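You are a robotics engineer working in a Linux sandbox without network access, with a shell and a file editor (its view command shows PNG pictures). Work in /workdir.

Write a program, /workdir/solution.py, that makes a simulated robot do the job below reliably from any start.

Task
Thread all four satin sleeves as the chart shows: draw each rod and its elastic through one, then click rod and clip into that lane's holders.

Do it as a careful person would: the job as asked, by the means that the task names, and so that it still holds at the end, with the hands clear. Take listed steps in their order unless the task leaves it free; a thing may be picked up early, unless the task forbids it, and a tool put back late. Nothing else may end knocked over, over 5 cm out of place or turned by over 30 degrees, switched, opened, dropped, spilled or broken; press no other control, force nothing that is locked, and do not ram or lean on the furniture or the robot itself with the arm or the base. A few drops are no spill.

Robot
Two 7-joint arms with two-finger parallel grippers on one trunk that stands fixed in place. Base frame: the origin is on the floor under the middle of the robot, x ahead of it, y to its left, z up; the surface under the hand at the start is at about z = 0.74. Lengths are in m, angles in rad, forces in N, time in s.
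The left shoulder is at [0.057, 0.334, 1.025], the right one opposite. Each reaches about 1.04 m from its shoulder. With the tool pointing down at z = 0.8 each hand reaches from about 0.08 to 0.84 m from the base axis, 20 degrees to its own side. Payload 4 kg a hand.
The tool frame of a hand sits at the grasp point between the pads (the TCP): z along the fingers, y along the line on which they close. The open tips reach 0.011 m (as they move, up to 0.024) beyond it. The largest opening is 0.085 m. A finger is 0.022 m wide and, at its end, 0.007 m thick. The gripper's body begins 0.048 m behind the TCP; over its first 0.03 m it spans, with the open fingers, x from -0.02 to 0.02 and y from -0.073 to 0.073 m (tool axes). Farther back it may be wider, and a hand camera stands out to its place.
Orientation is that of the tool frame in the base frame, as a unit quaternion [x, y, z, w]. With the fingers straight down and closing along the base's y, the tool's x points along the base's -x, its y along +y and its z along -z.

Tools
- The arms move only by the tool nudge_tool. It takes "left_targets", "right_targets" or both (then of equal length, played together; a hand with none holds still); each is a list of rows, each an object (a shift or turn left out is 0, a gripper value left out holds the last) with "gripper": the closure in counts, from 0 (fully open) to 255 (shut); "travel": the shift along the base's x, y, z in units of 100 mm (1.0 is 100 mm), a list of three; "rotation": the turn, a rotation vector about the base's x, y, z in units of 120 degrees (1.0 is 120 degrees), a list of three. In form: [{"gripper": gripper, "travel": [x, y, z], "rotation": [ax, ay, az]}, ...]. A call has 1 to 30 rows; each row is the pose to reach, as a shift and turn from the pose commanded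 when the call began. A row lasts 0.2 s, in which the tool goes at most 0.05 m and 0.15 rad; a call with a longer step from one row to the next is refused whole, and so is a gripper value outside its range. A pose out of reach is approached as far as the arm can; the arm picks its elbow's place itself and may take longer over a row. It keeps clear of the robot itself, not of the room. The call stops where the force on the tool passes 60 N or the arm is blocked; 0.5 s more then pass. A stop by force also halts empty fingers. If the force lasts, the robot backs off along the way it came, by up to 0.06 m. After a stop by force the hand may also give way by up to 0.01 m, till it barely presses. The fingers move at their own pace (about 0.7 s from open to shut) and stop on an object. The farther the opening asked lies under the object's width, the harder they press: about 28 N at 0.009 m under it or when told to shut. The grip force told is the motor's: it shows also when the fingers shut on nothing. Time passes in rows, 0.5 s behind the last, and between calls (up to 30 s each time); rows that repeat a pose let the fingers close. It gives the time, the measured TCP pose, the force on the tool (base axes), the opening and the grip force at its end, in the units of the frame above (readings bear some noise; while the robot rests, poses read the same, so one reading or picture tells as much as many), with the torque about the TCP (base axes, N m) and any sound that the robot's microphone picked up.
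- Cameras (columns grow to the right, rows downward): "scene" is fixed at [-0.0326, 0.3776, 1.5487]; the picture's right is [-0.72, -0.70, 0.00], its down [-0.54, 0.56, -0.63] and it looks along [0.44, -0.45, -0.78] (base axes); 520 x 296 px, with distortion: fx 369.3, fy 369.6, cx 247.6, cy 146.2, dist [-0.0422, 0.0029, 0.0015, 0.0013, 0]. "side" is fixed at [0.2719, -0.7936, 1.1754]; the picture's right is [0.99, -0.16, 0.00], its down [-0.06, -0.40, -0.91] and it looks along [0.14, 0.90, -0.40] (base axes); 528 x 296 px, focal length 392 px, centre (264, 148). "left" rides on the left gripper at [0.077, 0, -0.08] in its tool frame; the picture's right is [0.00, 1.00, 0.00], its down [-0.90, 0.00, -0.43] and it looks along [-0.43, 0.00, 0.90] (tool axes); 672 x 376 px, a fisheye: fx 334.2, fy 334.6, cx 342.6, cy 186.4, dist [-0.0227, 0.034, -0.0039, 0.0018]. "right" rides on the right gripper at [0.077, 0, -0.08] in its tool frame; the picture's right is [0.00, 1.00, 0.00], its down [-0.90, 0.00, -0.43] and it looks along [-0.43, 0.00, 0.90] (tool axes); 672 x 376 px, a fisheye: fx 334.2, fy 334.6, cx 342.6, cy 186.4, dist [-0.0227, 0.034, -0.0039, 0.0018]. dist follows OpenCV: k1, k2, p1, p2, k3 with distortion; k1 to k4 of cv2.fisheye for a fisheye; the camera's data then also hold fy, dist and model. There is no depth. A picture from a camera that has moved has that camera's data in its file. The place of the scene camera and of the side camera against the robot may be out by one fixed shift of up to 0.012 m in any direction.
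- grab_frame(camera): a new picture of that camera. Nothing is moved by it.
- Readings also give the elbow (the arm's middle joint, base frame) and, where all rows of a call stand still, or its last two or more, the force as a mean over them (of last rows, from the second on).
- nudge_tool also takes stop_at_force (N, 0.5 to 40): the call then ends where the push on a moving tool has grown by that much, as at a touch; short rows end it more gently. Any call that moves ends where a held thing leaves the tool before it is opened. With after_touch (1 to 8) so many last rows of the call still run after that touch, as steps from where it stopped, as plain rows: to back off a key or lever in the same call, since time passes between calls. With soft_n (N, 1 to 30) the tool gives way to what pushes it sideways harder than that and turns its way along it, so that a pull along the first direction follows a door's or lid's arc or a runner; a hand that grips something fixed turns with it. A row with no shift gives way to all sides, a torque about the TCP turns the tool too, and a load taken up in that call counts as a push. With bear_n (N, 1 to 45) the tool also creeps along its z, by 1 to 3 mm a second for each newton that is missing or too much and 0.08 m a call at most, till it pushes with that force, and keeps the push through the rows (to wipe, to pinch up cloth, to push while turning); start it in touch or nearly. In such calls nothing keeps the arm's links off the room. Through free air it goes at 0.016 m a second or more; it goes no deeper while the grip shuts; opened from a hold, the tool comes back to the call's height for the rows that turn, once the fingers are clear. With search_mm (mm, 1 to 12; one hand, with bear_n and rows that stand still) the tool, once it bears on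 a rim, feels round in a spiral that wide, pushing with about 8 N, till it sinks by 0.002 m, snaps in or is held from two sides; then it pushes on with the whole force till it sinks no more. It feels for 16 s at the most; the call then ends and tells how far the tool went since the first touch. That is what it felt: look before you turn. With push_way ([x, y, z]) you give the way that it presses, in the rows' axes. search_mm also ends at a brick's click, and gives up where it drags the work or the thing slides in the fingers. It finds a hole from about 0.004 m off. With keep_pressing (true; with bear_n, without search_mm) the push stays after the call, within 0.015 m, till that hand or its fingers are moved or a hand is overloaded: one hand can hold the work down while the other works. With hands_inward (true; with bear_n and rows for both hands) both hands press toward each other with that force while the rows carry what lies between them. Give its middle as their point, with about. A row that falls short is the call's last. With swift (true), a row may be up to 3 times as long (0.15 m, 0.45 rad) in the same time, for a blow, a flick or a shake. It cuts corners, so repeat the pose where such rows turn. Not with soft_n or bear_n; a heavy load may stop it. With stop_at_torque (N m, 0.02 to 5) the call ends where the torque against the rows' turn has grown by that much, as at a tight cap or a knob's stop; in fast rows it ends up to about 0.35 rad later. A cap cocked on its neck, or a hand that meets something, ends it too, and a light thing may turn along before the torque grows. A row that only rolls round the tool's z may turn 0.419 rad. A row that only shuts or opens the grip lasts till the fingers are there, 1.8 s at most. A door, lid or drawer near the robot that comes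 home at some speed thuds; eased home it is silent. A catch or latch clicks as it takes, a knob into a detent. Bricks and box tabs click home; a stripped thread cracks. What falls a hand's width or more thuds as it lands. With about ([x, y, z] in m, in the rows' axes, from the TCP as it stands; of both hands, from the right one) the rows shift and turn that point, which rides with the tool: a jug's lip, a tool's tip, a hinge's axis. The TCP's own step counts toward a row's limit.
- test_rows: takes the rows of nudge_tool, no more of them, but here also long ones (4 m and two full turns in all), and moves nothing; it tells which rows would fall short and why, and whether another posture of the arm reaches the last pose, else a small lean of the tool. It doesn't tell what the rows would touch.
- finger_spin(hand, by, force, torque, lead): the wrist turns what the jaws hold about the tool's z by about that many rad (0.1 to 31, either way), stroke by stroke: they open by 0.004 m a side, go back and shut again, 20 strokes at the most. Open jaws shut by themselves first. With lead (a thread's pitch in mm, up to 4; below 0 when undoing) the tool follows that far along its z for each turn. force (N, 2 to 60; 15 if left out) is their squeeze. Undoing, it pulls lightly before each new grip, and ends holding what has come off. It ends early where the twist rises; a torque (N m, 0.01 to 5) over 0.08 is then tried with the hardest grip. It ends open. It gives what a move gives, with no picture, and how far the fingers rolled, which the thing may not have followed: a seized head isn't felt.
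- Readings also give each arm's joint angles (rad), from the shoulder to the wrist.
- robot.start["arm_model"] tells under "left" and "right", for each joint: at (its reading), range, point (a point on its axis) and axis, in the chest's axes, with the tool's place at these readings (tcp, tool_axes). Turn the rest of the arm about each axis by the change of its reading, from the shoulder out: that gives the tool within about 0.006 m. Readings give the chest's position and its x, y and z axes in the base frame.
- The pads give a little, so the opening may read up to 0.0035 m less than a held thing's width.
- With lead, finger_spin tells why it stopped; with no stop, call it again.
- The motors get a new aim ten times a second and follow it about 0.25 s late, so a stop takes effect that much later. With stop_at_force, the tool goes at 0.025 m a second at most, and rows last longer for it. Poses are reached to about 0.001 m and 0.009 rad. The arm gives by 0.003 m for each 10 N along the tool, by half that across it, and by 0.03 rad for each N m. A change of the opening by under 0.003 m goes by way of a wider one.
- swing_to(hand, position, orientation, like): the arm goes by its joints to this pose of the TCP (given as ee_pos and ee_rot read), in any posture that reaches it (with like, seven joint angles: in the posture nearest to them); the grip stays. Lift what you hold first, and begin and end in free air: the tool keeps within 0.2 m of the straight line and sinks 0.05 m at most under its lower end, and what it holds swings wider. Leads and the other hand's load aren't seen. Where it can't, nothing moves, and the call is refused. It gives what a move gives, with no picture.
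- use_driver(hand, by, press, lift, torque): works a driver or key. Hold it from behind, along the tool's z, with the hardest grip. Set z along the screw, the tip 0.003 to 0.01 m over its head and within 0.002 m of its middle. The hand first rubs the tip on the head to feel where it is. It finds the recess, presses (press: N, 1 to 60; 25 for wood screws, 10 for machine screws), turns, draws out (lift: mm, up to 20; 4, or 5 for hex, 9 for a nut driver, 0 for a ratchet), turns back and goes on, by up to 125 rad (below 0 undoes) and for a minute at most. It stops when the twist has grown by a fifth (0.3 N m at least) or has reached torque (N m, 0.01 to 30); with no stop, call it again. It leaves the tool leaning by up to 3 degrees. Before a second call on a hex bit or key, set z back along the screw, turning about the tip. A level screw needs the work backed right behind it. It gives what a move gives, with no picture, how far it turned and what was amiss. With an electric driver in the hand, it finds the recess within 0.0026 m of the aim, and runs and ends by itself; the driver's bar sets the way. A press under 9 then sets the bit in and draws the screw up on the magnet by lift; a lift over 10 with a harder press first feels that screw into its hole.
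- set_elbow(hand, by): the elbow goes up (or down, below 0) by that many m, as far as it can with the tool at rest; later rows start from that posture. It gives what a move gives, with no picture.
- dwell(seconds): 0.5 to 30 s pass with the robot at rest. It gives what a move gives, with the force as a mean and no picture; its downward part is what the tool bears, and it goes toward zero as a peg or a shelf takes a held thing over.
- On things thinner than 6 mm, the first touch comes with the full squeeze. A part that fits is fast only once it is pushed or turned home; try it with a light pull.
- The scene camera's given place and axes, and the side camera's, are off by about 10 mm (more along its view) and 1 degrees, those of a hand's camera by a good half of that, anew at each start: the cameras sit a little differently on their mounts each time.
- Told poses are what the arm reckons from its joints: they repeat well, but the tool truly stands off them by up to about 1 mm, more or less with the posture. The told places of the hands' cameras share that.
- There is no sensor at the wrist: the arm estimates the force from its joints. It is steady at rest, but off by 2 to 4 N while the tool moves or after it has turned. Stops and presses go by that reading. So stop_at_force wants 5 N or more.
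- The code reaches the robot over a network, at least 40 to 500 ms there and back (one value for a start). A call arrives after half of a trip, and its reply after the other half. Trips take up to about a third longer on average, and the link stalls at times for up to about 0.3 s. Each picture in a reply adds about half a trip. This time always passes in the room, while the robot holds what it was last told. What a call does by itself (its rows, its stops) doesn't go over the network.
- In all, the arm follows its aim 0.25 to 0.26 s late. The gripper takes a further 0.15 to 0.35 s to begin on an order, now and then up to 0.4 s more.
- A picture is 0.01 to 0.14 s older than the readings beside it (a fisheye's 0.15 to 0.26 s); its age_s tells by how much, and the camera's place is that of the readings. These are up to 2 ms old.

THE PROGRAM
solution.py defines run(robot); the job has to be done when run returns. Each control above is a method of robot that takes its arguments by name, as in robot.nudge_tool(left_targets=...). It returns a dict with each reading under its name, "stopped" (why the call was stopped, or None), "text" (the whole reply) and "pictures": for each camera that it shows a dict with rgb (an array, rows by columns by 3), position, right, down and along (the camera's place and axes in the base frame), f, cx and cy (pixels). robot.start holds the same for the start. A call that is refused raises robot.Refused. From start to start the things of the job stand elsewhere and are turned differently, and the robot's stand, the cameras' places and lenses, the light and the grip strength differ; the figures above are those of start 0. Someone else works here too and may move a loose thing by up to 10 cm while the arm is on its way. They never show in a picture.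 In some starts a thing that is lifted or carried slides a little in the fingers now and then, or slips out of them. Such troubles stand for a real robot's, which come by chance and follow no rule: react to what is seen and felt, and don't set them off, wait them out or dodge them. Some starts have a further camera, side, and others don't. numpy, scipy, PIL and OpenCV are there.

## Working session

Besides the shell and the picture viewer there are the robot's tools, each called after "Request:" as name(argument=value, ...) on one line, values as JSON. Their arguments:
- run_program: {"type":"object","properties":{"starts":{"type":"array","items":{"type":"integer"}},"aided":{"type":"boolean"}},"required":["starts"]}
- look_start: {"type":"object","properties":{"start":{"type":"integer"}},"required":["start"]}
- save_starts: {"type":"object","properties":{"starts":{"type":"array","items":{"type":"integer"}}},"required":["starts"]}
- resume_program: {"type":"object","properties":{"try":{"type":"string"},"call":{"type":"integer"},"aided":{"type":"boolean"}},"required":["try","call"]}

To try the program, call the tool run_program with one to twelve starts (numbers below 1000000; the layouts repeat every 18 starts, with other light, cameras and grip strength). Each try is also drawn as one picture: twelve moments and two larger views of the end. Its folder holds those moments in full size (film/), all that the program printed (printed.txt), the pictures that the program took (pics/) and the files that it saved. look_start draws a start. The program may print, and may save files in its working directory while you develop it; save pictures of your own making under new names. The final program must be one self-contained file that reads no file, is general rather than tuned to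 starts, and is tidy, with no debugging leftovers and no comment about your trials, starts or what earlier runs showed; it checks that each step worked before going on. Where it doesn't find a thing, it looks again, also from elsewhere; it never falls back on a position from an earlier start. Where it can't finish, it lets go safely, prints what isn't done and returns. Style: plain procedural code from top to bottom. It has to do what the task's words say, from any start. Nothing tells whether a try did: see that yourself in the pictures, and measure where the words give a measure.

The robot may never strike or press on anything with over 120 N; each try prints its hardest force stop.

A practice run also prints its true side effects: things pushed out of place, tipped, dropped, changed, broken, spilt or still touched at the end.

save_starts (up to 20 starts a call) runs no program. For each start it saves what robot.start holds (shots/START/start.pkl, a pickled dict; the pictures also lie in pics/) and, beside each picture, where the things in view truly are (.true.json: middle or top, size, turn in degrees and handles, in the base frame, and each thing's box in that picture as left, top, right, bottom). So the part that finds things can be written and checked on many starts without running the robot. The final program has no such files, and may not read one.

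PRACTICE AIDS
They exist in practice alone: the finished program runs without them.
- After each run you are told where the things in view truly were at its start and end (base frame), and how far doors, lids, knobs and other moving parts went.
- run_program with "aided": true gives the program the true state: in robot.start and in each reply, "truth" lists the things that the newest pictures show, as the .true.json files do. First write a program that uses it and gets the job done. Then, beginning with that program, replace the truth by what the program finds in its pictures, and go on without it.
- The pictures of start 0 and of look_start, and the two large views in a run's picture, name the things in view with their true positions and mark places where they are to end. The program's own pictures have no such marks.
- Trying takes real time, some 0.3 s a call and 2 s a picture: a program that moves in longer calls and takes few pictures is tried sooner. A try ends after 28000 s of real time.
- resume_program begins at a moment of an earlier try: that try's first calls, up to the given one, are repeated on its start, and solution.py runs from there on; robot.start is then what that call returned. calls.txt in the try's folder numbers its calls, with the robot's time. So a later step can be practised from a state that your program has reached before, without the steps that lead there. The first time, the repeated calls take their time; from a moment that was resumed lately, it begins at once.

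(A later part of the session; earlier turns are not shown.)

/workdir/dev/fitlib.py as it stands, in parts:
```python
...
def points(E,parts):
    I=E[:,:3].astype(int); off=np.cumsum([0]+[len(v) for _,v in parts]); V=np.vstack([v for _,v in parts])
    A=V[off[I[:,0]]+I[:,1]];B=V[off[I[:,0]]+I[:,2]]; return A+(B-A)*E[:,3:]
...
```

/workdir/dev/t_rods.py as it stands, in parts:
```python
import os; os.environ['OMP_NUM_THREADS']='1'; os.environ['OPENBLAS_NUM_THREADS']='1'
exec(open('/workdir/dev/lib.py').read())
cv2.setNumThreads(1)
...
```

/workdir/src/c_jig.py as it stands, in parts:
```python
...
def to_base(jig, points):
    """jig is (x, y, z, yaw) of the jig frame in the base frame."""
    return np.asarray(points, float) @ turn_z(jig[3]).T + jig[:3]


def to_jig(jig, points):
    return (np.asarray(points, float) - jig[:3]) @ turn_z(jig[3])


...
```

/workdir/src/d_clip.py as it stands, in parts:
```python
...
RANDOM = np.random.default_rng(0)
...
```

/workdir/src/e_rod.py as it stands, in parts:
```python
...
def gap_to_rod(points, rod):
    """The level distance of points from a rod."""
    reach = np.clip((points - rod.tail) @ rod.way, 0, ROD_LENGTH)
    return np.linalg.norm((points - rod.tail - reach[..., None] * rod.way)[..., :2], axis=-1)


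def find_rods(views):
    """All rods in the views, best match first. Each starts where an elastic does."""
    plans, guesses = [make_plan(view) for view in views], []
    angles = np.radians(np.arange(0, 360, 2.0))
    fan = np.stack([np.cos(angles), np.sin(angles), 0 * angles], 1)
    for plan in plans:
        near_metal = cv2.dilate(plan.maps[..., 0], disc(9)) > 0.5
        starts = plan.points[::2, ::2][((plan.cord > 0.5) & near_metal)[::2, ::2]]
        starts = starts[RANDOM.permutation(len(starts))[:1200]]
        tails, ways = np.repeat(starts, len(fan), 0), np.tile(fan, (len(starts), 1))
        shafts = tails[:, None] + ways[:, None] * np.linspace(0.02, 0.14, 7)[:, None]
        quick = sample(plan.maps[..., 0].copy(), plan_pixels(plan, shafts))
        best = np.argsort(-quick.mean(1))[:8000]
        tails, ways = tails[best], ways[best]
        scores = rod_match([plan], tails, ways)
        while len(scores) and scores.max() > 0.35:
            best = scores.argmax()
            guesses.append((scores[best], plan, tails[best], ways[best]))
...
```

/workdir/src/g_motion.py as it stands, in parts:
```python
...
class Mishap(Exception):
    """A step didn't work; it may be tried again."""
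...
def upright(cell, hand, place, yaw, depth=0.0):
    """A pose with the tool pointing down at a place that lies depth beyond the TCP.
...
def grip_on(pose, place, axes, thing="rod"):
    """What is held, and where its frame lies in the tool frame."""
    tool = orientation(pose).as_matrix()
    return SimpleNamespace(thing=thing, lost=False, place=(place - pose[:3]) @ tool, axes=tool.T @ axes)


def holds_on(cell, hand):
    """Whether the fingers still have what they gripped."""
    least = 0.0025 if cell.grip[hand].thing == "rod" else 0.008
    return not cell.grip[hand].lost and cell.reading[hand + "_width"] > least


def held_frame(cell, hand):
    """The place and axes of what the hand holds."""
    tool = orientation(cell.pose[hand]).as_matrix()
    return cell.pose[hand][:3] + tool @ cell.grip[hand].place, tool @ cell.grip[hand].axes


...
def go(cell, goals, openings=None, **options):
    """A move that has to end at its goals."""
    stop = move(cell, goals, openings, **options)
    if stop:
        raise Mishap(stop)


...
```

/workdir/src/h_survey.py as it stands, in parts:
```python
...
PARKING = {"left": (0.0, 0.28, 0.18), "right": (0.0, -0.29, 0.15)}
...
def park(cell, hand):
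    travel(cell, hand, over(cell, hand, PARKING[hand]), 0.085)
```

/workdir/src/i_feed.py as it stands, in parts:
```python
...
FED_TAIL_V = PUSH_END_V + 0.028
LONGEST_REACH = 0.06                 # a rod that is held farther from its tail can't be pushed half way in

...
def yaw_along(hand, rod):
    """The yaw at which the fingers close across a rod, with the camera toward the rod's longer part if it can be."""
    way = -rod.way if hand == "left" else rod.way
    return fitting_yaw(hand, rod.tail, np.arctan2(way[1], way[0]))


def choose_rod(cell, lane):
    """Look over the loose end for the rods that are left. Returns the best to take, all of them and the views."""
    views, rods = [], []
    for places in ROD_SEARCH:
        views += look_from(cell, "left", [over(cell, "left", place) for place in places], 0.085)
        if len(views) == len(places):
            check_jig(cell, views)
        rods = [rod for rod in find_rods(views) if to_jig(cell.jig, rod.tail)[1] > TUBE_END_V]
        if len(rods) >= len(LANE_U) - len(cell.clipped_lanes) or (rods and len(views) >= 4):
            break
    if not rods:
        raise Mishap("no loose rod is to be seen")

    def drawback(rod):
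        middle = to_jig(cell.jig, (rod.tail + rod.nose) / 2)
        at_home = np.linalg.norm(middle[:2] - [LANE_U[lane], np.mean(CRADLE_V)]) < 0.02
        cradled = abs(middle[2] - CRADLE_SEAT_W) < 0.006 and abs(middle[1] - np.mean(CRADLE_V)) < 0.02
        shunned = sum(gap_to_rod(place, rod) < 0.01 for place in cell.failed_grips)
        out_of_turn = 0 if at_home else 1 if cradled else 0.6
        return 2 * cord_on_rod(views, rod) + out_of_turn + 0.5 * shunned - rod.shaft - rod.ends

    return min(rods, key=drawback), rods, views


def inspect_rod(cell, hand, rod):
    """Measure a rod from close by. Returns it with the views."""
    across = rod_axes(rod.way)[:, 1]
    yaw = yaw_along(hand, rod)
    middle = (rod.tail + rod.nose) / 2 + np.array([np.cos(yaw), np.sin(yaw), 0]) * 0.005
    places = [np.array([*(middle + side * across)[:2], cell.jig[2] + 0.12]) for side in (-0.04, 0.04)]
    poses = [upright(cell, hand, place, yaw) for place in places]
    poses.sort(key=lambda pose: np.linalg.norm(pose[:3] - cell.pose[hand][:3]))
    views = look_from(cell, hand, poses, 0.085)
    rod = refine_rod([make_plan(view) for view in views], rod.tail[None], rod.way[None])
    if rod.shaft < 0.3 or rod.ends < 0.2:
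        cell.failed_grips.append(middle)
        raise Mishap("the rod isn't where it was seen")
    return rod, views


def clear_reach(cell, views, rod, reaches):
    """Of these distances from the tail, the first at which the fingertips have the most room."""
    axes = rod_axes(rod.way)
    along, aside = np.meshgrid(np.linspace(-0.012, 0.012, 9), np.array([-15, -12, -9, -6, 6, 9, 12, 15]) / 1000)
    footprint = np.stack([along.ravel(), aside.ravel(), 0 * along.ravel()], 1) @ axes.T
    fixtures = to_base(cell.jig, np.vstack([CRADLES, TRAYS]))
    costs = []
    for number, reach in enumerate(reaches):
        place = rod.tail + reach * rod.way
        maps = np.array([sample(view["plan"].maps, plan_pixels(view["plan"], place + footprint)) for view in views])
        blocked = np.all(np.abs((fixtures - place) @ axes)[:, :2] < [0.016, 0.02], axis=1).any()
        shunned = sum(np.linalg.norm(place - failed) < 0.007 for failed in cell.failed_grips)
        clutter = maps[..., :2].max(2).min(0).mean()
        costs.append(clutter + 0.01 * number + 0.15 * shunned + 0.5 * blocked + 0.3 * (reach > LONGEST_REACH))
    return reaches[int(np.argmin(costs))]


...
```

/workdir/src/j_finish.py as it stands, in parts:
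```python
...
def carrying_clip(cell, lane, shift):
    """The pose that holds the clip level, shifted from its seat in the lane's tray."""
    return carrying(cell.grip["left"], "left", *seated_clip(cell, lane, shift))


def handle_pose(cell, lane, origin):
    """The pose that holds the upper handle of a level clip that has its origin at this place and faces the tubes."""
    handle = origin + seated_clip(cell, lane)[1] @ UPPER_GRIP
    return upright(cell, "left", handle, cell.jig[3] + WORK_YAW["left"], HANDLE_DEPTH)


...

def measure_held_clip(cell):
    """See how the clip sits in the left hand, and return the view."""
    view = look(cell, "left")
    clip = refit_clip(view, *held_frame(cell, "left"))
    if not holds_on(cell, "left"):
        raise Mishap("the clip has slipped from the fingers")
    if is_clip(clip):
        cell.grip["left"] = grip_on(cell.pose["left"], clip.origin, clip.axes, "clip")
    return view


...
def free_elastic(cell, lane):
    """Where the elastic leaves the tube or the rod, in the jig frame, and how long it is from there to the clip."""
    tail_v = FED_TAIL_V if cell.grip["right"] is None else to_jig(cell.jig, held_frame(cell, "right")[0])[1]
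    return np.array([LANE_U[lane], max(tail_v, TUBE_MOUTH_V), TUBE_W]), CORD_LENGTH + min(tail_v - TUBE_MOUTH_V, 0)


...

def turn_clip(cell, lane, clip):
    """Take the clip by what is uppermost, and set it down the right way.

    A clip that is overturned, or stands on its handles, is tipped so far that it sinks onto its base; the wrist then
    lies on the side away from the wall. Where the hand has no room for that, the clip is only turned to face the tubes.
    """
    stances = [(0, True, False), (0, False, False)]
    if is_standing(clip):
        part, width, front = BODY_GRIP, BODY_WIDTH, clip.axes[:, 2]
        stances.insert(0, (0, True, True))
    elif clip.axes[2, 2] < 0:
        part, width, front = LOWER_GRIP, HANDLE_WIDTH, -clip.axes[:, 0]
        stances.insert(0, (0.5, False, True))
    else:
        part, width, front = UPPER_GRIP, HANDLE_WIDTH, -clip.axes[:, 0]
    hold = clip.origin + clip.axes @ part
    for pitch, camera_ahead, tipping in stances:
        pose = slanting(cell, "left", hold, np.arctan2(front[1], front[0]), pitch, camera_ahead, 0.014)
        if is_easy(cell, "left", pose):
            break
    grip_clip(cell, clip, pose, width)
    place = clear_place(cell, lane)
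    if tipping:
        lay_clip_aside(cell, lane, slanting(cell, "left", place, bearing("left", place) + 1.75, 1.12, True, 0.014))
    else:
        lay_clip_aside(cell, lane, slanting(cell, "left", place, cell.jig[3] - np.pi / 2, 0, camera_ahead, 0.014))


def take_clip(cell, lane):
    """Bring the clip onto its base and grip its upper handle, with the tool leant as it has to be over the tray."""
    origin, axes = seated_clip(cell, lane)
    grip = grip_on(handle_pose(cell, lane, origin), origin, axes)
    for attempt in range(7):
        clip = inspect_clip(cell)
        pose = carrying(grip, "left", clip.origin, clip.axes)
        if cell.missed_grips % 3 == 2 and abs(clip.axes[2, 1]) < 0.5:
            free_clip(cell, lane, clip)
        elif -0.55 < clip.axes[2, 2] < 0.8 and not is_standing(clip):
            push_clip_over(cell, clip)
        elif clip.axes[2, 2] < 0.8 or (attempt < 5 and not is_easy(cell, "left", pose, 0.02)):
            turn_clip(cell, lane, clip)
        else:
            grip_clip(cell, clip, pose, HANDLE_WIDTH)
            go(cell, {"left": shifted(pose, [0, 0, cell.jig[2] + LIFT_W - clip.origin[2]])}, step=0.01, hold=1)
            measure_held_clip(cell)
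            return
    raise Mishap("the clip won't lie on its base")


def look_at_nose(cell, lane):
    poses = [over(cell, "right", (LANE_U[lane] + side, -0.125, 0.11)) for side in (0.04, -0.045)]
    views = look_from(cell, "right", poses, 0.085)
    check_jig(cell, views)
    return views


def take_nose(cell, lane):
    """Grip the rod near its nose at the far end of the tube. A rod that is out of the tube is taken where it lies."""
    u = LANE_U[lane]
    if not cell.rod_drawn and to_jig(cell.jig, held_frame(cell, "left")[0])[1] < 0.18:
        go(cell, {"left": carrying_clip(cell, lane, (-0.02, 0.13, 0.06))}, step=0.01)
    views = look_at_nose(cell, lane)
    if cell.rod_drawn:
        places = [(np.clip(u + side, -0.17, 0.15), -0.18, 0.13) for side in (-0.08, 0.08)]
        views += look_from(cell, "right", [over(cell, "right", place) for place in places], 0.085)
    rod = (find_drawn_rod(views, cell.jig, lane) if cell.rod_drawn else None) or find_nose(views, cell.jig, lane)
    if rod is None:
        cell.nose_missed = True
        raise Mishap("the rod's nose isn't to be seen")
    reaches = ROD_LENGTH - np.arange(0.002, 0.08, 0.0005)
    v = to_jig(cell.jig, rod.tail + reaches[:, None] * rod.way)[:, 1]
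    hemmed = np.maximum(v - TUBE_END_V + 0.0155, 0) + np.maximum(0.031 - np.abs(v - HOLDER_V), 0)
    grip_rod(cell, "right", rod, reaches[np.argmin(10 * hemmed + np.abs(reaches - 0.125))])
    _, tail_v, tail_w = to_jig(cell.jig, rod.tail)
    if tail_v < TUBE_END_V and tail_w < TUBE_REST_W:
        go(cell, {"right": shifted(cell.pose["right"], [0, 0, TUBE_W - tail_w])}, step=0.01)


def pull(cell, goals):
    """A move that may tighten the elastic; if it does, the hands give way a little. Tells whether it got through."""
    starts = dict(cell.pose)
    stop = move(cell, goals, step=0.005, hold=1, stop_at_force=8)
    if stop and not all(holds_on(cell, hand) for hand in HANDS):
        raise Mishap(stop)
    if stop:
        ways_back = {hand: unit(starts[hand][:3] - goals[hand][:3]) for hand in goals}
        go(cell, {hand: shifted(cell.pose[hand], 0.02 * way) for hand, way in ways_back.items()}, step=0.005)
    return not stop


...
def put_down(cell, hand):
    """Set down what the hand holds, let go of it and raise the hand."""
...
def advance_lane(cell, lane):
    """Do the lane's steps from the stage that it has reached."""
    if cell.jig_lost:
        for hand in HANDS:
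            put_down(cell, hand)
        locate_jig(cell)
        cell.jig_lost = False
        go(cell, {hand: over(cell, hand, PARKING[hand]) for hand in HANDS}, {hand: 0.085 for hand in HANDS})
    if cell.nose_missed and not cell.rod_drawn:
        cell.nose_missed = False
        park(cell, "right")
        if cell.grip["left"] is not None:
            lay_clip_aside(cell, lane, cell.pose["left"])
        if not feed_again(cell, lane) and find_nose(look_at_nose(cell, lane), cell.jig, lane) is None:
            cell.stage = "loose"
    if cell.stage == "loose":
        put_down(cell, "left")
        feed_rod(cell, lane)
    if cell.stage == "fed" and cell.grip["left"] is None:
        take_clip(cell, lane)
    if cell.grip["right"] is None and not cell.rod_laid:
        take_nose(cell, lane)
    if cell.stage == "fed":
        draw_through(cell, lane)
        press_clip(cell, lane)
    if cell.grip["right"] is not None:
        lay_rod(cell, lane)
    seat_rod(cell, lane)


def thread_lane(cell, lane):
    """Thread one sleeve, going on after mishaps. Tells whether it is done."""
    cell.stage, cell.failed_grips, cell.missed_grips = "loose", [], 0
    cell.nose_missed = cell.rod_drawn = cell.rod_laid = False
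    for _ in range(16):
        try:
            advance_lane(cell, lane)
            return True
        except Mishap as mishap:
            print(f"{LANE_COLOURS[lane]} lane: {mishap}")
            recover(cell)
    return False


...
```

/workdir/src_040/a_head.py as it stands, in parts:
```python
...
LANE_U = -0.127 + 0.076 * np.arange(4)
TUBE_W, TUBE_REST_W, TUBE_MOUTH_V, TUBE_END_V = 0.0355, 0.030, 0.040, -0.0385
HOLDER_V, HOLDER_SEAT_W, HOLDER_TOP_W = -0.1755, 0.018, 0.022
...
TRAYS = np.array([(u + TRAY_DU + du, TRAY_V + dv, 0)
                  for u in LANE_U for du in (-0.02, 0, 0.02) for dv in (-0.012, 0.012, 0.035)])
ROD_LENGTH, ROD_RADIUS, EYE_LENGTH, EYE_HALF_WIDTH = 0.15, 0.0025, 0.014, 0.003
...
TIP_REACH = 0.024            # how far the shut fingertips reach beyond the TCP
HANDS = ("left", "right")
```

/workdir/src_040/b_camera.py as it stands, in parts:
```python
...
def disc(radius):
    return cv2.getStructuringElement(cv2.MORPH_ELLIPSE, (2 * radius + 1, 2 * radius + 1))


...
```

```bash
cd /workdir; cat > /tmp/e3.py <<'E'
import sys
sys.path.insert(0,'/workdir/dev'); from ed import *
sub(E,'''        near_metal = cv2.dilate(plan.maps[..., 0], disc(9)) > 0.5
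        starts = plan.points[::2, ::2][((plan.cord > 0.5) & near_metal)[::2, ::2]]
        starts = starts[RANDOM.permutation(len(starts))[:1200]]
''','''        on_cord = (plan.cord > 0.5) & (cv2.dilate(plan.maps[..., 0], disc(9)) > 0.5)
        by_cord = (plan.maps[..., 0] > 0.7) & (cv2.dilate(plan.near_cord, disc(9)) > 0.5)
        starts = plan.points[::2, ::2][(on_cord | by_cord)[::2, ::2]]
        starts = starts[RANDOM.permutation(len(starts))[:1500]]
''')
sub(I,'''LONGEST_REACH = 0.06 ''','''SURE_SHAFT = 0.48                    # a shaft that matches less than this may be anything
LONGEST_REACH = 0.06 ''')
sub(I,'''        if len(rods) >= len(LANE_U) - len(cell.clipped_lanes) or (rods and len(views) >= 4):
            break
    if not rods:
''','''        sure = [rod for rod in rods if rod.shaft > SURE_SHAFT]
        if len(sure) >= len(LANE_U) - len(cell.clipped_lanes):
            break
    rods = sure or rods
    if not rods:
''')
sub(I,'''        out_of_turn = 0 if at_home else 1 if cradled else 0.6
''','''        in_the_way = gap_to_rod(to_base(cell.jig, TRAYS), rod).min() < 0.01
        out_of_turn = 0 if at_home else 1 if cradled else -2.5 if in_the_way else 0.6
''')
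sub(I,'if rod.shaft < 0.3 or rod.ends < 0.2:','if rod.shaft < 0.4 or rod.ends < 0.2:')
sub(I,'''        costs.append(clutter + 0.01 * number + 0.15 * shunned + 0.5 * blocked + 0.3 * (reach > LONGEST_REACH))''',
'''        lean = np.hypot(*upright(cell, "left", place, yaw_along("left", rod), TIP_REACH)[4:])
        costs.append(clutter + 0.01 * number + 0.15 * shunned + 0.5 * blocked + 2 * max(lean - 0.08, 0)
                     + 0.3 * (reach > LONGEST_REACH))''')
sub(J,'''    tail_v = FED_TAIL_V if cell.grip["right"] is None else to_jig(cell.jig, held_frame(cell, "right")[0])[1]
''','''    if cell.grip["right"] is not None:
        tail_v = to_jig(cell.jig, held_frame(cell, "right")[0])[1]
    else:
        tail_v = TUBE_END_V - 0.01 if cell.rod_drawn else FED_TAIL_V
''')
sub(J,'''def turn_clip(cell, lane, clip):''','''def make_room(cell):
    """Take the right hand out of the left one's way."""
    if to_jig(cell.jig, cell.pose["right"][:3])[1] > PARKING["right"][1] + 0.01:
        put_down(cell, "right")
        park(cell, "right")


def turn_clip(cell, lane, clip):''')
sub(J,'''    hold = clip.origin + clip.axes @ part
''','''    hold = clip.origin + clip.axes @ part
    make_room(cell)
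''')
sub(J,'''    grip = grip_on(handle_pose(cell, lane, origin), origin, axes)
''','''    grip = grip_on(handle_pose(cell, lane, origin), origin, axes)
    cell.clip_ready = False
    put_down(cell, "left")
    if to_jig(cell.jig, cell.pose["right"][:3])[1] > HOLDER_V:
        make_room(cell)
''')
sub(J,'''            measure_held_clip(cell)
            return
''','''            measure_held_clip(cell)
            cell.clip_ready = True
            return
''')
sub(J,'''    if not cell.rod_drawn and to_jig(cell.jig, held_frame(cell, "left")[0])[1] < 0.18:
        go(cell, {"left": carrying_clip(cell, lane, (-0.02, 0.13, 0.06))}, step=0.01)
    views = look_at_nose(cell, lane)
''','''    views = look_at_nose(cell, lane)
''')
sub(J,'''    reaches = ROD_LENGTH - np.arange(0.002, 0.08, 0.0005)
''','''    _, tail_v, tail_w = to_jig(cell.jig, rod.tail)
    if tail_v > 0.015 and cell.grip["left"] is not None and to_jig(cell.jig, held_frame(cell, "left")[0])[1] < 0.18:
        go(cell, {"left": carrying_clip(cell, lane, (-0.02, 0.13, 0.06))}, step=0.01)
    reaches = ROD_LENGTH - np.arange(0.002, 0.08, 0.0005)
''')
sub(J,'''    _, tail_v, tail_w = to_jig(cell.jig, rod.tail)
    if tail_v < TUBE_END_V''','''    if tail_v < TUBE_END_V''')
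sub(J,'''    if stop and not all(holds_on(cell, hand) for hand in HANDS):
        raise Mishap(stop)
''','''    if stop and "force" not in stop:
        raise Mishap(stop)
''')
sub(J,'''    if cell.stage == "fed" and cell.grip["left"] is None:
''','''    if cell.stage == "fed" and (cell.grip["left"] is None or not cell.clip_ready):
''')
sub(J,'cell.nose_missed = cell.rod_drawn = cell.rod_laid = False','cell.nose_missed = cell.clip_ready = cell.rod_drawn = cell.rod_laid = False')
E
python /tmp/e3.py; grep -rh 'stopped in row' runs/0[34]*/log.txt | sed 's/.*stopped in row [0-9]* ([a-z ]*): //; s/;.*//' | sort | uniq -c;  python dev/t_rods.py 039 041 2>&1 | sed 's/np.float64//g' | cut -c1-300
```

```text
     14 the arm was blocked
     32 the arm was blocked (upper arm on something outside)
    226 the force on the tool changed by as much as was asked
      6 the force on the tool changed by as much as was asked (hand on the other arm)
     22 the held thing left the tool
find: rods 180 weakest [[0.42, 0.63], [0.44, 0.57], [0.52, 0.68], [0.53, 0.6], [0.55, 0.68], [0.55, 0.39], [0.56, 0.49], [0.57, 0.42], [0.58, 0.58], [0.58, 0.53], [0.58, 0.57], [0.58, 0.53], [0.59, 0.36], [0.59, 0.34]] lowest ends [[0.59, 0.34], [0.59, 0.36], [0.75, 0.37], [0.75, 0.37], [0.55, 0.39]
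  039_start112 65 2 [] [((0.43), (0.5), [-187.0, 64.0, 2.0, -92.0])]
  039_start115 72 2 [[-116.0, 138.0, 2.0, -91.0]] [((0.36), (0.62), [-167.0, 66.0, 22.0, -92.0])]
  039_start118 10 2 [[-115.0, 232.0, 2.0, -177.0]] [((0.68), (0.76), [-2.0, -4.0, -5.0, -2.0])]
  041_start4 125 2 [] [((0.45), (0.46), [-189.0, 65.0, 6.0, -92.0])]
  041_start5 41 4 [[131.0, 268.0, 3.0, -114.0]] [((0.39), (0.74), [44.0, 0.0, -2.0, 4.0])]
  041_start5 75 2 [[131.0, 268.0, 3.0, -114.0]] [((0.32), (0.66), [42.0, 1.0, -3.0, 5.0]), ((0.37), (0.48), [-20.0, -114.0, -12.0, 152.0])]
  041_start5 75 4 [[131.0, 268.0, 3.0, -114.0]] [((0.39), (0.74), [44.0, 0.0, -2.0, 4.0]), ((0.36), (0.48), [-20.0, -114.0, -11.0, 152.0])]
  041_start5 82 2 [[131.0, 268.0, 3.0, -114.0]] [((0.31), (0.65), [42.0, 1.0, -2.0, 5.0]), ((0.35), (0.54), [-19.0, -115.0, -13.0, 152.0])]
  041_start5 82 4 [[131.0, 269.0, 3.0, -114.0]] [((0.39), (0.72), [45.0, 0.0, -1.0, 4.0]), ((0.35), (0.54), [-19.0, -115.0, -13.0, 152.0])]
  041_start5 89 2 [[131.0, 269.0, 3.0, -114.0]] [((0.36), (0.51), [-19.0, -115.0, -15.0, 152.0])]
inspect 65 p50 [1.4 1.1 0.8 0.3] p90 [3.4 1.8 1.7 0.7] shaft/ends p5 [0.64 0.5 ]
  039_start115 74 [-174.3   48.    10.7  -94. ] 0.32 0.2
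  041_start4 127 [-3.5  0.7 -3.9 -0.6] 0.81 0.8
  041_start5 18 [-4.2 -0.1  2.1 -0.4] 0.67 0.66
  041_start5 86 [-7.   0.8 -1.3 -0.9] 0.57 0.63
  041_start5 93 [-7.5  0.8 -0.6 -1.1] 0.57 0.64
```

```bash
cd /workdir; ls; wc -l src/*.py; awk 'length>120 {print FILENAME": "FNR}' src/*.py; cat dev/final.sh dev/build.sh dev/x_rand.py
```

```text
dev
log.txt
pics
runs
shots
solution.py
src
src_030
src_033
src_036
src_039
src_040
start0
v
   37 src/a_head.py
   98 src/b_camera.py
  218 src/c_jig.py
  175 src/d_clip.py
  253 src/e_rod.py
   45 src/f_eye.py
  290 src/g_motion.py
   68 src/h_survey.py
  253 src/i_feed.py
  522 src/j_finish.py
 1959 total
src/e_rod.py: 13
#!/bin/bash
cd /workdir; cat src/[a-y]_*.py > solution.py; python -c "import solution" && wc -l solution.py
#!/bin/bash
# build.sh main.py : development build with tracing
cd /workdir; cat src/[a-y]_*.py dev/trace.py "$@" > solution.py; python -c "import ast;ast.parse(open('/workdir/solution.py').read())"


# ---- development: slips injected at random, to exercise the recovery
FAULT = SimpleNamespace(rng=None, plans={}, lanes=set(), lane=None, jig_done=False)
_traced_play, _thread_lane = play, thread_lane
def thread_lane(cell, lane):
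    if FAULT.rng is None: FAULT.rng = np.random.default_rng(int(abs(cell.errors['left'][0]) * 1e6) % 1000 + SEED)
    FAULT.lane = lane
    FAULT.kind = FAULT.rng.choice(KINDS); FAULT.left = FAULT.rng.uniform(*RANGES[FAULT.kind]); FAULT.armed = True
    say('> FAULT plan', lane, FAULT.kind, round(FAULT.left, 3))
    return _thread_lane(cell, lane)
RANGES = {'lrod': (0.03, 1.0), 'lclip': (0.03, 0.62), 'rrod': (0.03, 0.25), 'jig': (0, 1), 'none': (0, 1)}
def play(cell, paths, openings=None, **options):
    if FAULT.lane is not None and FAULT.armed and not openings and not cell.rod_laid:
        for hand, path in paths.items():
            grip = cell.grip[hand]
            if grip is None or hand[0] + grip.thing != FAULT.kind: continue
            run = np.cumsum(np.linalg.norm(np.diff(np.array([cell.pose[hand]] + list(path))[:, :3], axis=0), axis=1))
            if run[-1] < FAULT.left:
                FAULT.left -= run[-1]; continue
            n = int(np.argmax(run >= FAULT.left)) + 1
            stop = _traced_play(cell, {h: p[:n] for h, p in paths.items()}, None, **options)
            if stop: return stop
            FAULT.armed = False
            say('> FAULT', FAULT.kind, J(held_frame(cell, hand)[0]))
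            _traced_play(cell, {hand: [cell.pose[hand]] * 6}, {hand: cell.reading[hand + '_width'] + 0.03})
            grip.lost = True
            return 'injected slip'
    return _traced_play(cell, paths, openings, **options)
_check_jig = check_jig
def check_jig(cell, views):
    if FAULT.lane is not None and FAULT.armed and FAULT.kind == 'jig' and FAULT.rng.random() < 0.5:
        FAULT.armed = False; say('> FAULT jig'); cell.jig_lost = True
        raise Mishap('injected: the jig has moved')
    _check_jig(cell, views)
KINDS, SEED = ['lrod', 'lrod', 'lclip', 'lclip', 'lclip', 'rrod', 'rrod', 'jig'], 1
```

```bash
cd /workdir; cat src/a_head.py src/b_camera.py src/c_jig.py
```

```text
"""Thread four sleeves: draw each rod and its elastic through a tube, then click rod and clip home.

The jig frame has its origin in the middle of the board's top face: u runs across the lanes (from
the red to the white one), v along them (from the rod holders to the cradles) and w up.
"""
import itertools
import re
from types import SimpleNamespace

import cv2
import numpy as np
from scipy import ndimage
from scipy.optimize import least_squares
from scipy.spatial import ConvexHull, cKDTree
from scipy.spatial.transform import Rotation

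# ---------------------------------------------------------------- sizes of the things (m)

TABLE_Z = 0.74
BOARD_HALF = np.array([0.1672, 0.36])
BOARD_THICK = 0.012
BOARD_BLUENESS = -0.45       # log of blue over red
LANE_COLOURS = ("red", "yellow", "blue", "white")
LANE_U = -0.127 + 0.076 * np.arange(4)
TUBE_W, TUBE_REST_W, TUBE_MOUTH_V, TUBE_END_V = 0.0355, 0.030, 0.040, -0.0385
HOLDER_V, HOLDER_SEAT_W, HOLDER_TOP_W = -0.1755, 0.018, 0.022
TRAY_DU, TRAY_V, TRAY_FLOOR_W = 0.038, 0.0774, 0.006
CRADLE_V, CRADLE_SEAT_W = (0.084, 0.186), 0.0143
CRADLES = np.array([(u + side, v, 0) for u in LANE_U for side in (-0.009, 0.009) for v in CRADLE_V])
TRAYS = np.array([(u + TRAY_DU + du, TRAY_V + dv, 0)
                  for u in LANE_U for du in (-0.02, 0, 0.02) for dv in (-0.012, 0.012, 0.035)])
ROD_LENGTH, ROD_RADIUS, EYE_LENGTH, EYE_HALF_WIDTH = 0.15, 0.0025, 0.014, 0.003
SEATED_TAIL_V = HOLDER_V + ROD_LENGTH / 2
CORD_LENGTH = 0.24
TIP_REACH = 0.024            # how far the shut fingertips reach beyond the TCP
HANDS = ("left", "right")


# ---------------------------------------------------------------- hand cameras

def unit(vector):
    return vector / np.maximum(np.linalg.norm(vector, axis=-1, keepdims=True), 1e-12)


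def make_view(picture, hand, reading):
    """A hand camera's picture with its lens, its told place and the hand's readings."""
    left, _, right = np.linalg.svd(np.array([picture["right"], picture["down"], picture["along"]], float).T)
    view = {"rgb": picture["rgb"], "hand": hand, "told_place": np.array(picture["position"], float),
            "told_axes": left @ right, "focal": np.array([picture["f"], picture["fy"]]),
            "centre": np.array([picture["cx"], picture["cy"]]), "dist": np.array(picture["dist"], float),
            "tcp": np.array(reading[hand + "_ee_pos"], float),
            "tool": Rotation.from_quat(reading[hand + "_ee_rot"]).as_matrix(),
            "width": reading[hand + "_width"]}
    view["log"] = np.log(cv2.GaussianBlur(view["rgb"].astype(np.float32), (0, 0), 0.7) + 8)
    return view


def mount(view, error):
    """Correct the view's place by the camera's mounting error (shift and turn in its own axes)."""
    view["place"] = view["told_place"] + view["told_axes"] @ error[:3]
    view["axes"] = view["told_axes"] @ Rotation.from_rotvec(error[3:]).as_matrix()
    return view


def lens_stretch(view, angle):
    k, square = view["dist"], angle * angle
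    return 1 + square * (k[0] + square * (k[1] + square * (k[2] + square * k[3])))


def project(view, points):
    local = (points - view["place"]) @ view["axes"]
    radius = np.maximum(np.hypot(local[..., 0], local[..., 1]), 1e-9)
    angle = np.minimum(np.arctan2(radius, local[..., 2]), 1.6)
    return local[..., :2] * (angle * lens_stretch(view, angle) / radius)[..., None] * view["focal"] + view["centre"]


def rays(view, pixels):
    flat = (pixels - view["centre"]) / view["focal"]
    angle = radius = np.maximum(np.hypot(flat[..., 0], flat[..., 1]), 1e-9)
    for _ in range(6):
        angle = radius / lens_stretch(view, angle)
    local = np.concatenate([flat * (np.sin(angle) / radius)[..., None], np.cos(angle)[..., None]], -1)
    return local @ view["axes"].T


def sample(image, pixels):
    """Bilinear values of an image at an array of (column, row) places."""
    flat = np.asarray(pixels, np.float32).reshape(-1, 2)
    count = len(flat)
    flat = np.concatenate([flat, np.zeros((1024 - count % 1024, 2), np.float32)]).reshape(-1, 1024, 2)
    values = cv2.remap(image, flat, None, cv2.INTER_LINEAR)
    return values.reshape((-1,) + image.shape[2:])[:count].reshape(np.shape(pixels)[:-1] + image.shape[2:])


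def disc(radius):
    return cv2.getStructuringElement(cv2.MORPH_ELLIPSE, (2 * radius + 1, 2 * radius + 1))


def box(x0, x1, y0, y1, z0, z1):
    return np.array(list(itertools.product((x0, x1), (y0, y1), (z0, z1))), float)


def finger_parts(width):
    """Convex hulls round pads, finger backs and links, in the tool frame."""
    half = width / 2
    tip = 0.011 + 0.013 * np.sqrt(max(0.0, 1 - (width / 0.086) ** 2))
    parts = []
    for side in (-1, 1):
        pad = box(-0.012, 0.012, half - 0.001, half + 0.009, tip - 0.038, tip + 0.001)
        back = np.vstack([box(-0.009, 0.009, half, half + 0.012, tip - 0.012, tip - 0.010),
                          box(-0.009, 0.009, half, half + 0.018, tip - 0.045, tip - 0.035)])
        links = np.vstack([box(-0.020, 0.020, half + 0.001, half + 0.033, tip - 0.050, tip - 0.038),
                           box(-0.020, 0.020, 0.008, 0.073, -0.095, -0.075)])
        parts += [part * [1, side, 1] for part in (pad, back, links)]
    return parts


def outline(view, corners):
    """The picture polygon of a convex body."""
    first, second = np.triu_indices(len(corners), 1)
    points = np.vstack([corners[first] + (corners[second] - corners[first]) * t for t in np.linspace(0, 1, 5)])
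    return cv2.convexHull(np.round(np.clip(project(view, points), -4000, 4000)).astype(np.int32))


def free_mask(view, margin=2):
    """1 where the picture shows the room, 0 on the fingers, the border and the lens's dark corners."""
    height, width = view["rgb"].shape[:2]
    columns, rows = np.meshgrid(np.arange(width), np.arange(height))
    radius = np.hypot((columns - view["centre"][0]) / view["focal"][0], (rows - view["centre"][1]) / view["focal"][1])
    mask = (radius < 1.04).astype(np.uint8)
    for part in finger_parts(view["width"]):
        cv2.fillConvexPoly(mask, outline(view, part @ view["tool"].T + view["tcp"]), 0)
    kernel = np.ones((2 * margin + 1, 2 * margin + 1), np.uint8)
    return cv2.erode(mask, kernel, borderValue=0).astype(np.float32)


# ---------------------------------------------------------------- the jig: model, search and fit

def prism(profile, v0, v1):
    return np.array([[u, v, w] for u, w in profile for v in (v0, v1)])


def cylinder(u, w, radius, v0, v1, sides=12):
    angles = np.arange(sides) * 2 * np.pi / sides
    return prism(zip(u + radius * np.cos(angles), w + radius * np.sin(angles)), v0, v1)


def jig_parts():
    """The jig as named convex parts, in the jig frame."""
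    parts = [("board", box(-BOARD_HALF[0], BOARD_HALF[0], -BOARD_HALF[1], BOARD_HALF[1], -BOARD_THICK, 0))]
    for colour, u in zip(LANE_COLOURS, LANE_U):
        tray = u + TRAY_DU
        shapes = [box(u - 0.0034, u + 0.0034, -0.324, 0.058, 0, 0.0002),
                  box(u - 0.0143, u + 0.0143, -0.3385, -0.31, 0, 0.0002),
                  box(u - 0.0085, u + 0.0085, HOLDER_V - 0.016, HOLDER_V + 0.016, 0, 0.0155),
                  box(tray - 0.0246, tray + 0.0246, TRAY_V - 0.0151, TRAY_V + 0.0151, 0, TRAY_FLOOR_W)]
        for side in (-1, 1):
            jaw = ((0.003, 0.0155), (0.0085, 0.0155), (0.009, HOLDER_TOP_W), (0.006, HOLDER_TOP_W), (0.003, 0.019))
            shapes.append(prism([(u + side * du, w) for du, w in jaw], HOLDER_V - 0.016, HOLDER_V + 0.016))
            shapes.append(box(tray + side * 0.021, tray + side * 0.0246, TRAY_V - 0.0151, TRAY_V + 0.0151, 0, 0.0098))
        parts += [(colour, shape) for shape in shapes]
        parts += [("tube", cylinder(u, TUBE_W, 0.0145, 0.026, TUBE_MOUTH_V)),
                  ("tube", cylinder(u, TUBE_W, 0.0103, TUBE_END_V, 0.026)),
                  ("tube", box(u - 0.008, u + 0.008, 0.028, TUBE_MOUTH_V, 0, TUBE_W)),
                  ("sleeve", np.vstack([cylinder(u, TUBE_W, 0.0225, -0.018, 0.012),
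                                        cylinder(u, TUBE_W, 0.0145, -0.034, 0.027)]))]
        parts += [("cradle", box(u - 0.009, u + 0.009, v - 0.004, v + 0.004, 0, 0.0175)) for v in CRADLE_V]
    return [(name, corners, ConvexHull(corners).equations) for name, corners in parts]


JIG_PARTS = jig_parts()
JIG_NAMES = np.array([part[0] for part in JIG_PARTS] + ["none"])


def turn_z(angle):
    return np.array([[np.cos(angle), -np.sin(angle), 0], [np.sin(angle), np.cos(angle), 0], [0, 0, 1]])


def to_base(jig, points):
    """jig is (x, y, z, yaw) of the jig frame in the base frame."""
    return np.asarray(points, float) @ turn_z(jig[3]).T + jig[:3]


def to_jig(jig, points):
    return (np.asarray(points, float) - jig[:3]) @ turn_z(jig[3])


def first_hit(origin, directions, hulls):
    """For each ray the index of the first convex hull that it meets, or -1."""
    nearest, index = np.full(len(directions), np.inf), np.full(len(directions), -1)
    for number, planes in enumerate(hulls):
        slope = directions @ planes[:, :3].T
        reach = -(planes[:, :3] @ origin + planes[:, 3]) / np.where(np.abs(slope) < 1e-12, 1e-12, slope)
        enter = np.where(slope < 0, reach, 0).max(1)
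        hit = (enter <= np.where(slope >= 0, reach, np.inf).min(1)) & (enter < nearest)
        nearest[hit], index[hit] = enter[hit], number
    return index


def colour_feature(log, name):
    """A value that is higher on the named colour than on what surrounds it."""
    red, green, blue = log[..., 0], log[..., 1], log[..., 2]
    return {"red": red - green, "yellow": 0.8 * (green - blue), "blue": 0.6 * (blue - red),
            "white": 1.5 * (blue - red), "board": 1.2 * (red - blue)}[name]


def find_jig(views):
    """Rough jig pose from the red, yellow and blue markings, or None."""
    step = 0.003
    xs, ys = np.meshgrid(np.arange(-0.05, 1.0, step), np.arange(-0.9, 0.7, step), indexing="ij")
    plane = np.stack([xs, ys, np.full_like(xs, TABLE_Z + BOARD_THICK + 0.003)], -1)
    evidence = np.zeros((3,) + xs.shape, np.float32)
    for view in views:
        pixels = project(view, plane)
        for layer, (colour, level) in zip(evidence, (("red", 0.65), ("yellow", 0.8), ("blue", 0.4))):
            mask = (colour_feature(view["log"], colour) > level) * free_mask(view)
            np.maximum(layer, sample(mask, pixels), out=layer)
    evidence = [cv2.GaussianBlur(layer, (0, 0), 1.5) for layer in evidence]
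    best_score, best = 0.0, None
    for yaw in np.radians(np.arange(-20, 20.1, 1.0)):
        scores = []
        for layer, colour in zip(evidence, LANE_COLOURS):
            template = np.zeros((181, 261), np.float32)
            for name, corners, _ in JIG_PARTS:
                if name == colour:
                    cells = (corners @ turn_z(yaw).T)[:, 1::-1] / step + [130, 90]
                    cv2.fillConvexPoly(template, cv2.convexHull(np.round(cells).astype(np.int32)), 1)
            scores.append(np.maximum(cv2.filter2D(layer, -1, template / template.sum(), borderType=0), 0))
        score = sum(np.sqrt(score) for score in scores) / 3
        row, column = np.unravel_index(score.argmax(), score.shape)
        if score[row, column] > best_score:
            best_score = score[row, column]
            best = np.array([xs[row, column], ys[row, column], TABLE_Z + BOARD_THICK, yaw])
    return best if best_score > 0.4 else None


def jig_edges(view, jig):
    """Points on the outlines of the board and of its coloured parts that the view should show."""
    origin = to_jig(jig, view["place"])
    points, tangents, owners = [], [], []
    for name, corners, _ in JIG_PARTS:
        if name in LANE_COLOURS or name == "board":
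            offsets = corners - origin
            ring = corners[ConvexHull(offsets[:, :2] / -offsets[:, 2:]).vertices]
            for start, end in zip(ring, np.roll(ring, -1, 0)):
                length = np.linalg.norm(end - start)
                count = int(length / (0.004 if length < 0.06 else 0.01))
                points += [start + (end - start) * (i + 0.5) / count for i in range(count)]
                tangents += [(end - start) / length] * count
                owners += [name] * count
    points, owners = np.array(points), np.array(owners)
    pixels = project(view, to_base(jig, points))
    along = unit(project(view, to_base(jig, points + 1e-4 * np.array(tangents))) - pixels)
    normals = np.stack([-along[:, 1], along[:, 0]], 1)
    keep = sample(free_mask(view, 5), pixels) > 0.99
    points, owners, pixels, normals = points[keep], owners[keep], pixels[keep], normals[keep]
    hulls = [part[2] for part in JIG_PARTS]
    sights = (rays(view, pixels + shift * normals) @ turn_z(jig[3]) for shift in (-0.5, 0.7, 3.0))
    inner, outer, farther = (JIG_NAMES[first_hit(origin, directions, hulls)] for directions in sights)
    beyond = np.where(owners == "board", "none", "board")
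    keep = (inner == owners) & (outer == beyond) & (farther == beyond)
    return points[keep], pixels[keep], normals[keep], owners[keep]


def measure_edges(view, pixels, normals, owners, reach):
    """How far along its normal each edge truly lies (pixels); nan where none is seen."""
    steps = np.arange(-reach - 3, reach + 3.01, 0.5)
    lines = pixels[:, None] + steps[None, :, None] * normals[:, None]
    colours, logs = sample(view["rgb"].astype(np.float32), lines), sample(view["log"], lines)
    shifts = np.full(len(pixels), np.nan)
    for i, name in enumerate(owners):
        feature = colour_feature(logs[i], name)
        drop = feature[3:-9] - feature[9:-3]
        k = drop.argmax()
        if drop[k] > 0.25:
            piece = colours[i, k + 1:k + 12] - colours[i, k + 11]
            inside = np.clip(piece @ piece[0] / (piece[0] @ piece[0] + 1e-6), 0, 1)
            shifts[i] = steps[k + 1] + 0.5 * (inside.sum() - 0.5)
    return shifts


def softened(gaps, scale):
    """Residuals whose squares grow only slowly beyond the scale, so that outliers count for little."""
    return np.sign(gaps) * scale * np.sqrt(np.log1p((gaps / scale) ** 2))


def fit_jig(views, jig, errors, reaches, calibrate):
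    """Fit the jig pose, and with calibrate the cameras' mounting errors too, to the views' edges.

    Returns the pose, the errors and the share of the expected edges that was found in place.
    """
    start = np.concatenate([jig] + [errors[hand] for hand in HANDS])
    jig_leeway = [1, 1, 0.0003, 1] if calibrate else [0.001, 0.001, 0.00003, 0.002]
    leeway = np.array(jig_leeway + ([0.004] * 3 + [0.008] * 3) * len(HANDS))
    free = 16 if calibrate else 4
    values, share = start.copy(), 0.0

    def unpack(x):
        x = np.concatenate([x, start[free:]])
        return x[:4], {"left": x[4:10], "right": x[10:16]}

    for reach in reaches:
        jig, errors = unpack(values[:free])
        found, expected = [], 0
        for view in views:
            points, pixels, normals, owners = jig_edges(mount(view, errors[view["hand"]]), jig)
            shifts = measure_edges(view, pixels, normals, owners, reach)
            seen = np.isfinite(shifts)
            expected += len(points)
            found.append((points[seen], (pixels + shifts[:, None] * normals)[seen], normals[seen]))

        def misfit(x):
            pose, mounts = unpack(x)
            gaps = [((project(mount(view, mounts[view["hand"]]), to_base(pose, points)) - targets) * normals).sum(1)
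                    for view, (points, targets, normals) in zip(views, found)]
            return np.concatenate([softened(np.concatenate(gaps), scale), (x - start[:free]) / leeway[:free]])

        scale = max(0.6, reach / 5)
        result = least_squares(misfit, values[:free], x_scale=1e-3, max_nfev=15)
        values[:free] = result.x
        share = np.count_nonzero(np.abs(result.fun[:-free]) < softened(1.5, scale)) / max(expected, 40)
    jig, errors = unpack(values[:free])
    for view in views:
        mount(view, errors[view["hand"]])
    return jig, errors, share


def camera_tint(view, jig):
    """How much too blue the camera shows things, judged by the bare board."""
    us, vs = np.meshgrid(np.linspace(-0.15, 0.15, 30), np.linspace(-0.34, 0.34, 60))
    pixels = project(view, to_base(jig, np.stack([us, vs, 0 * us], -1)))
    logs = sample(view["log"], pixels)[sample(view["free"], pixels) > 0.99]
    return float(np.median(logs[:, 2] - logs[:, 0]) - BOARD_BLUENESS)


def mark_colours(view, jig, tint):
    """Add maps to the view: blueness, elastic, what the tubes leave open, and stripes that might pass for metal."""
    view["blue"] = view["log"][..., 2] - view["log"][..., 0] - tint
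    blue_parts, stripes, tubes = np.zeros((3,) + view["blue"].shape, np.uint8)
    for name, corners, _ in JIG_PARTS:
        if name == "blue":
            cv2.fillConvexPoly(blue_parts, outline(view, to_base(jig, corners)), 1)
        if name in ("tube", "sleeve") and corners[:, 2].min() > 0:
            cv2.fillConvexPoly(tubes, outline(view, to_base(jig, corners)), 1)
        if name in ("blue", "white") and corners[:, 2].max() < 0.001:
            sides = np.linspace(corners[[0, 4]], corners[[2, 6]], 30)
            border = project(view, to_base(jig, np.vstack([sides[:, 0], sides[::-1, 1]])))
            cv2.fillPoly(stripes, [np.round(border).astype(np.int32)], 1)
    view["cord"] = np.clip((view["blue"] - 0.11) / 0.12, 0, 1) * (cv2.dilate(blue_parts, disc(3)) == 0)
    view["open"] = view["free"] * (1 - cv2.dilate(tubes, disc(2))).astype(np.float32)
    view["painted"] = cv2.dilate(stripes, disc(2)).astype(np.float32)
    view["jig"] = jig
    return view
```

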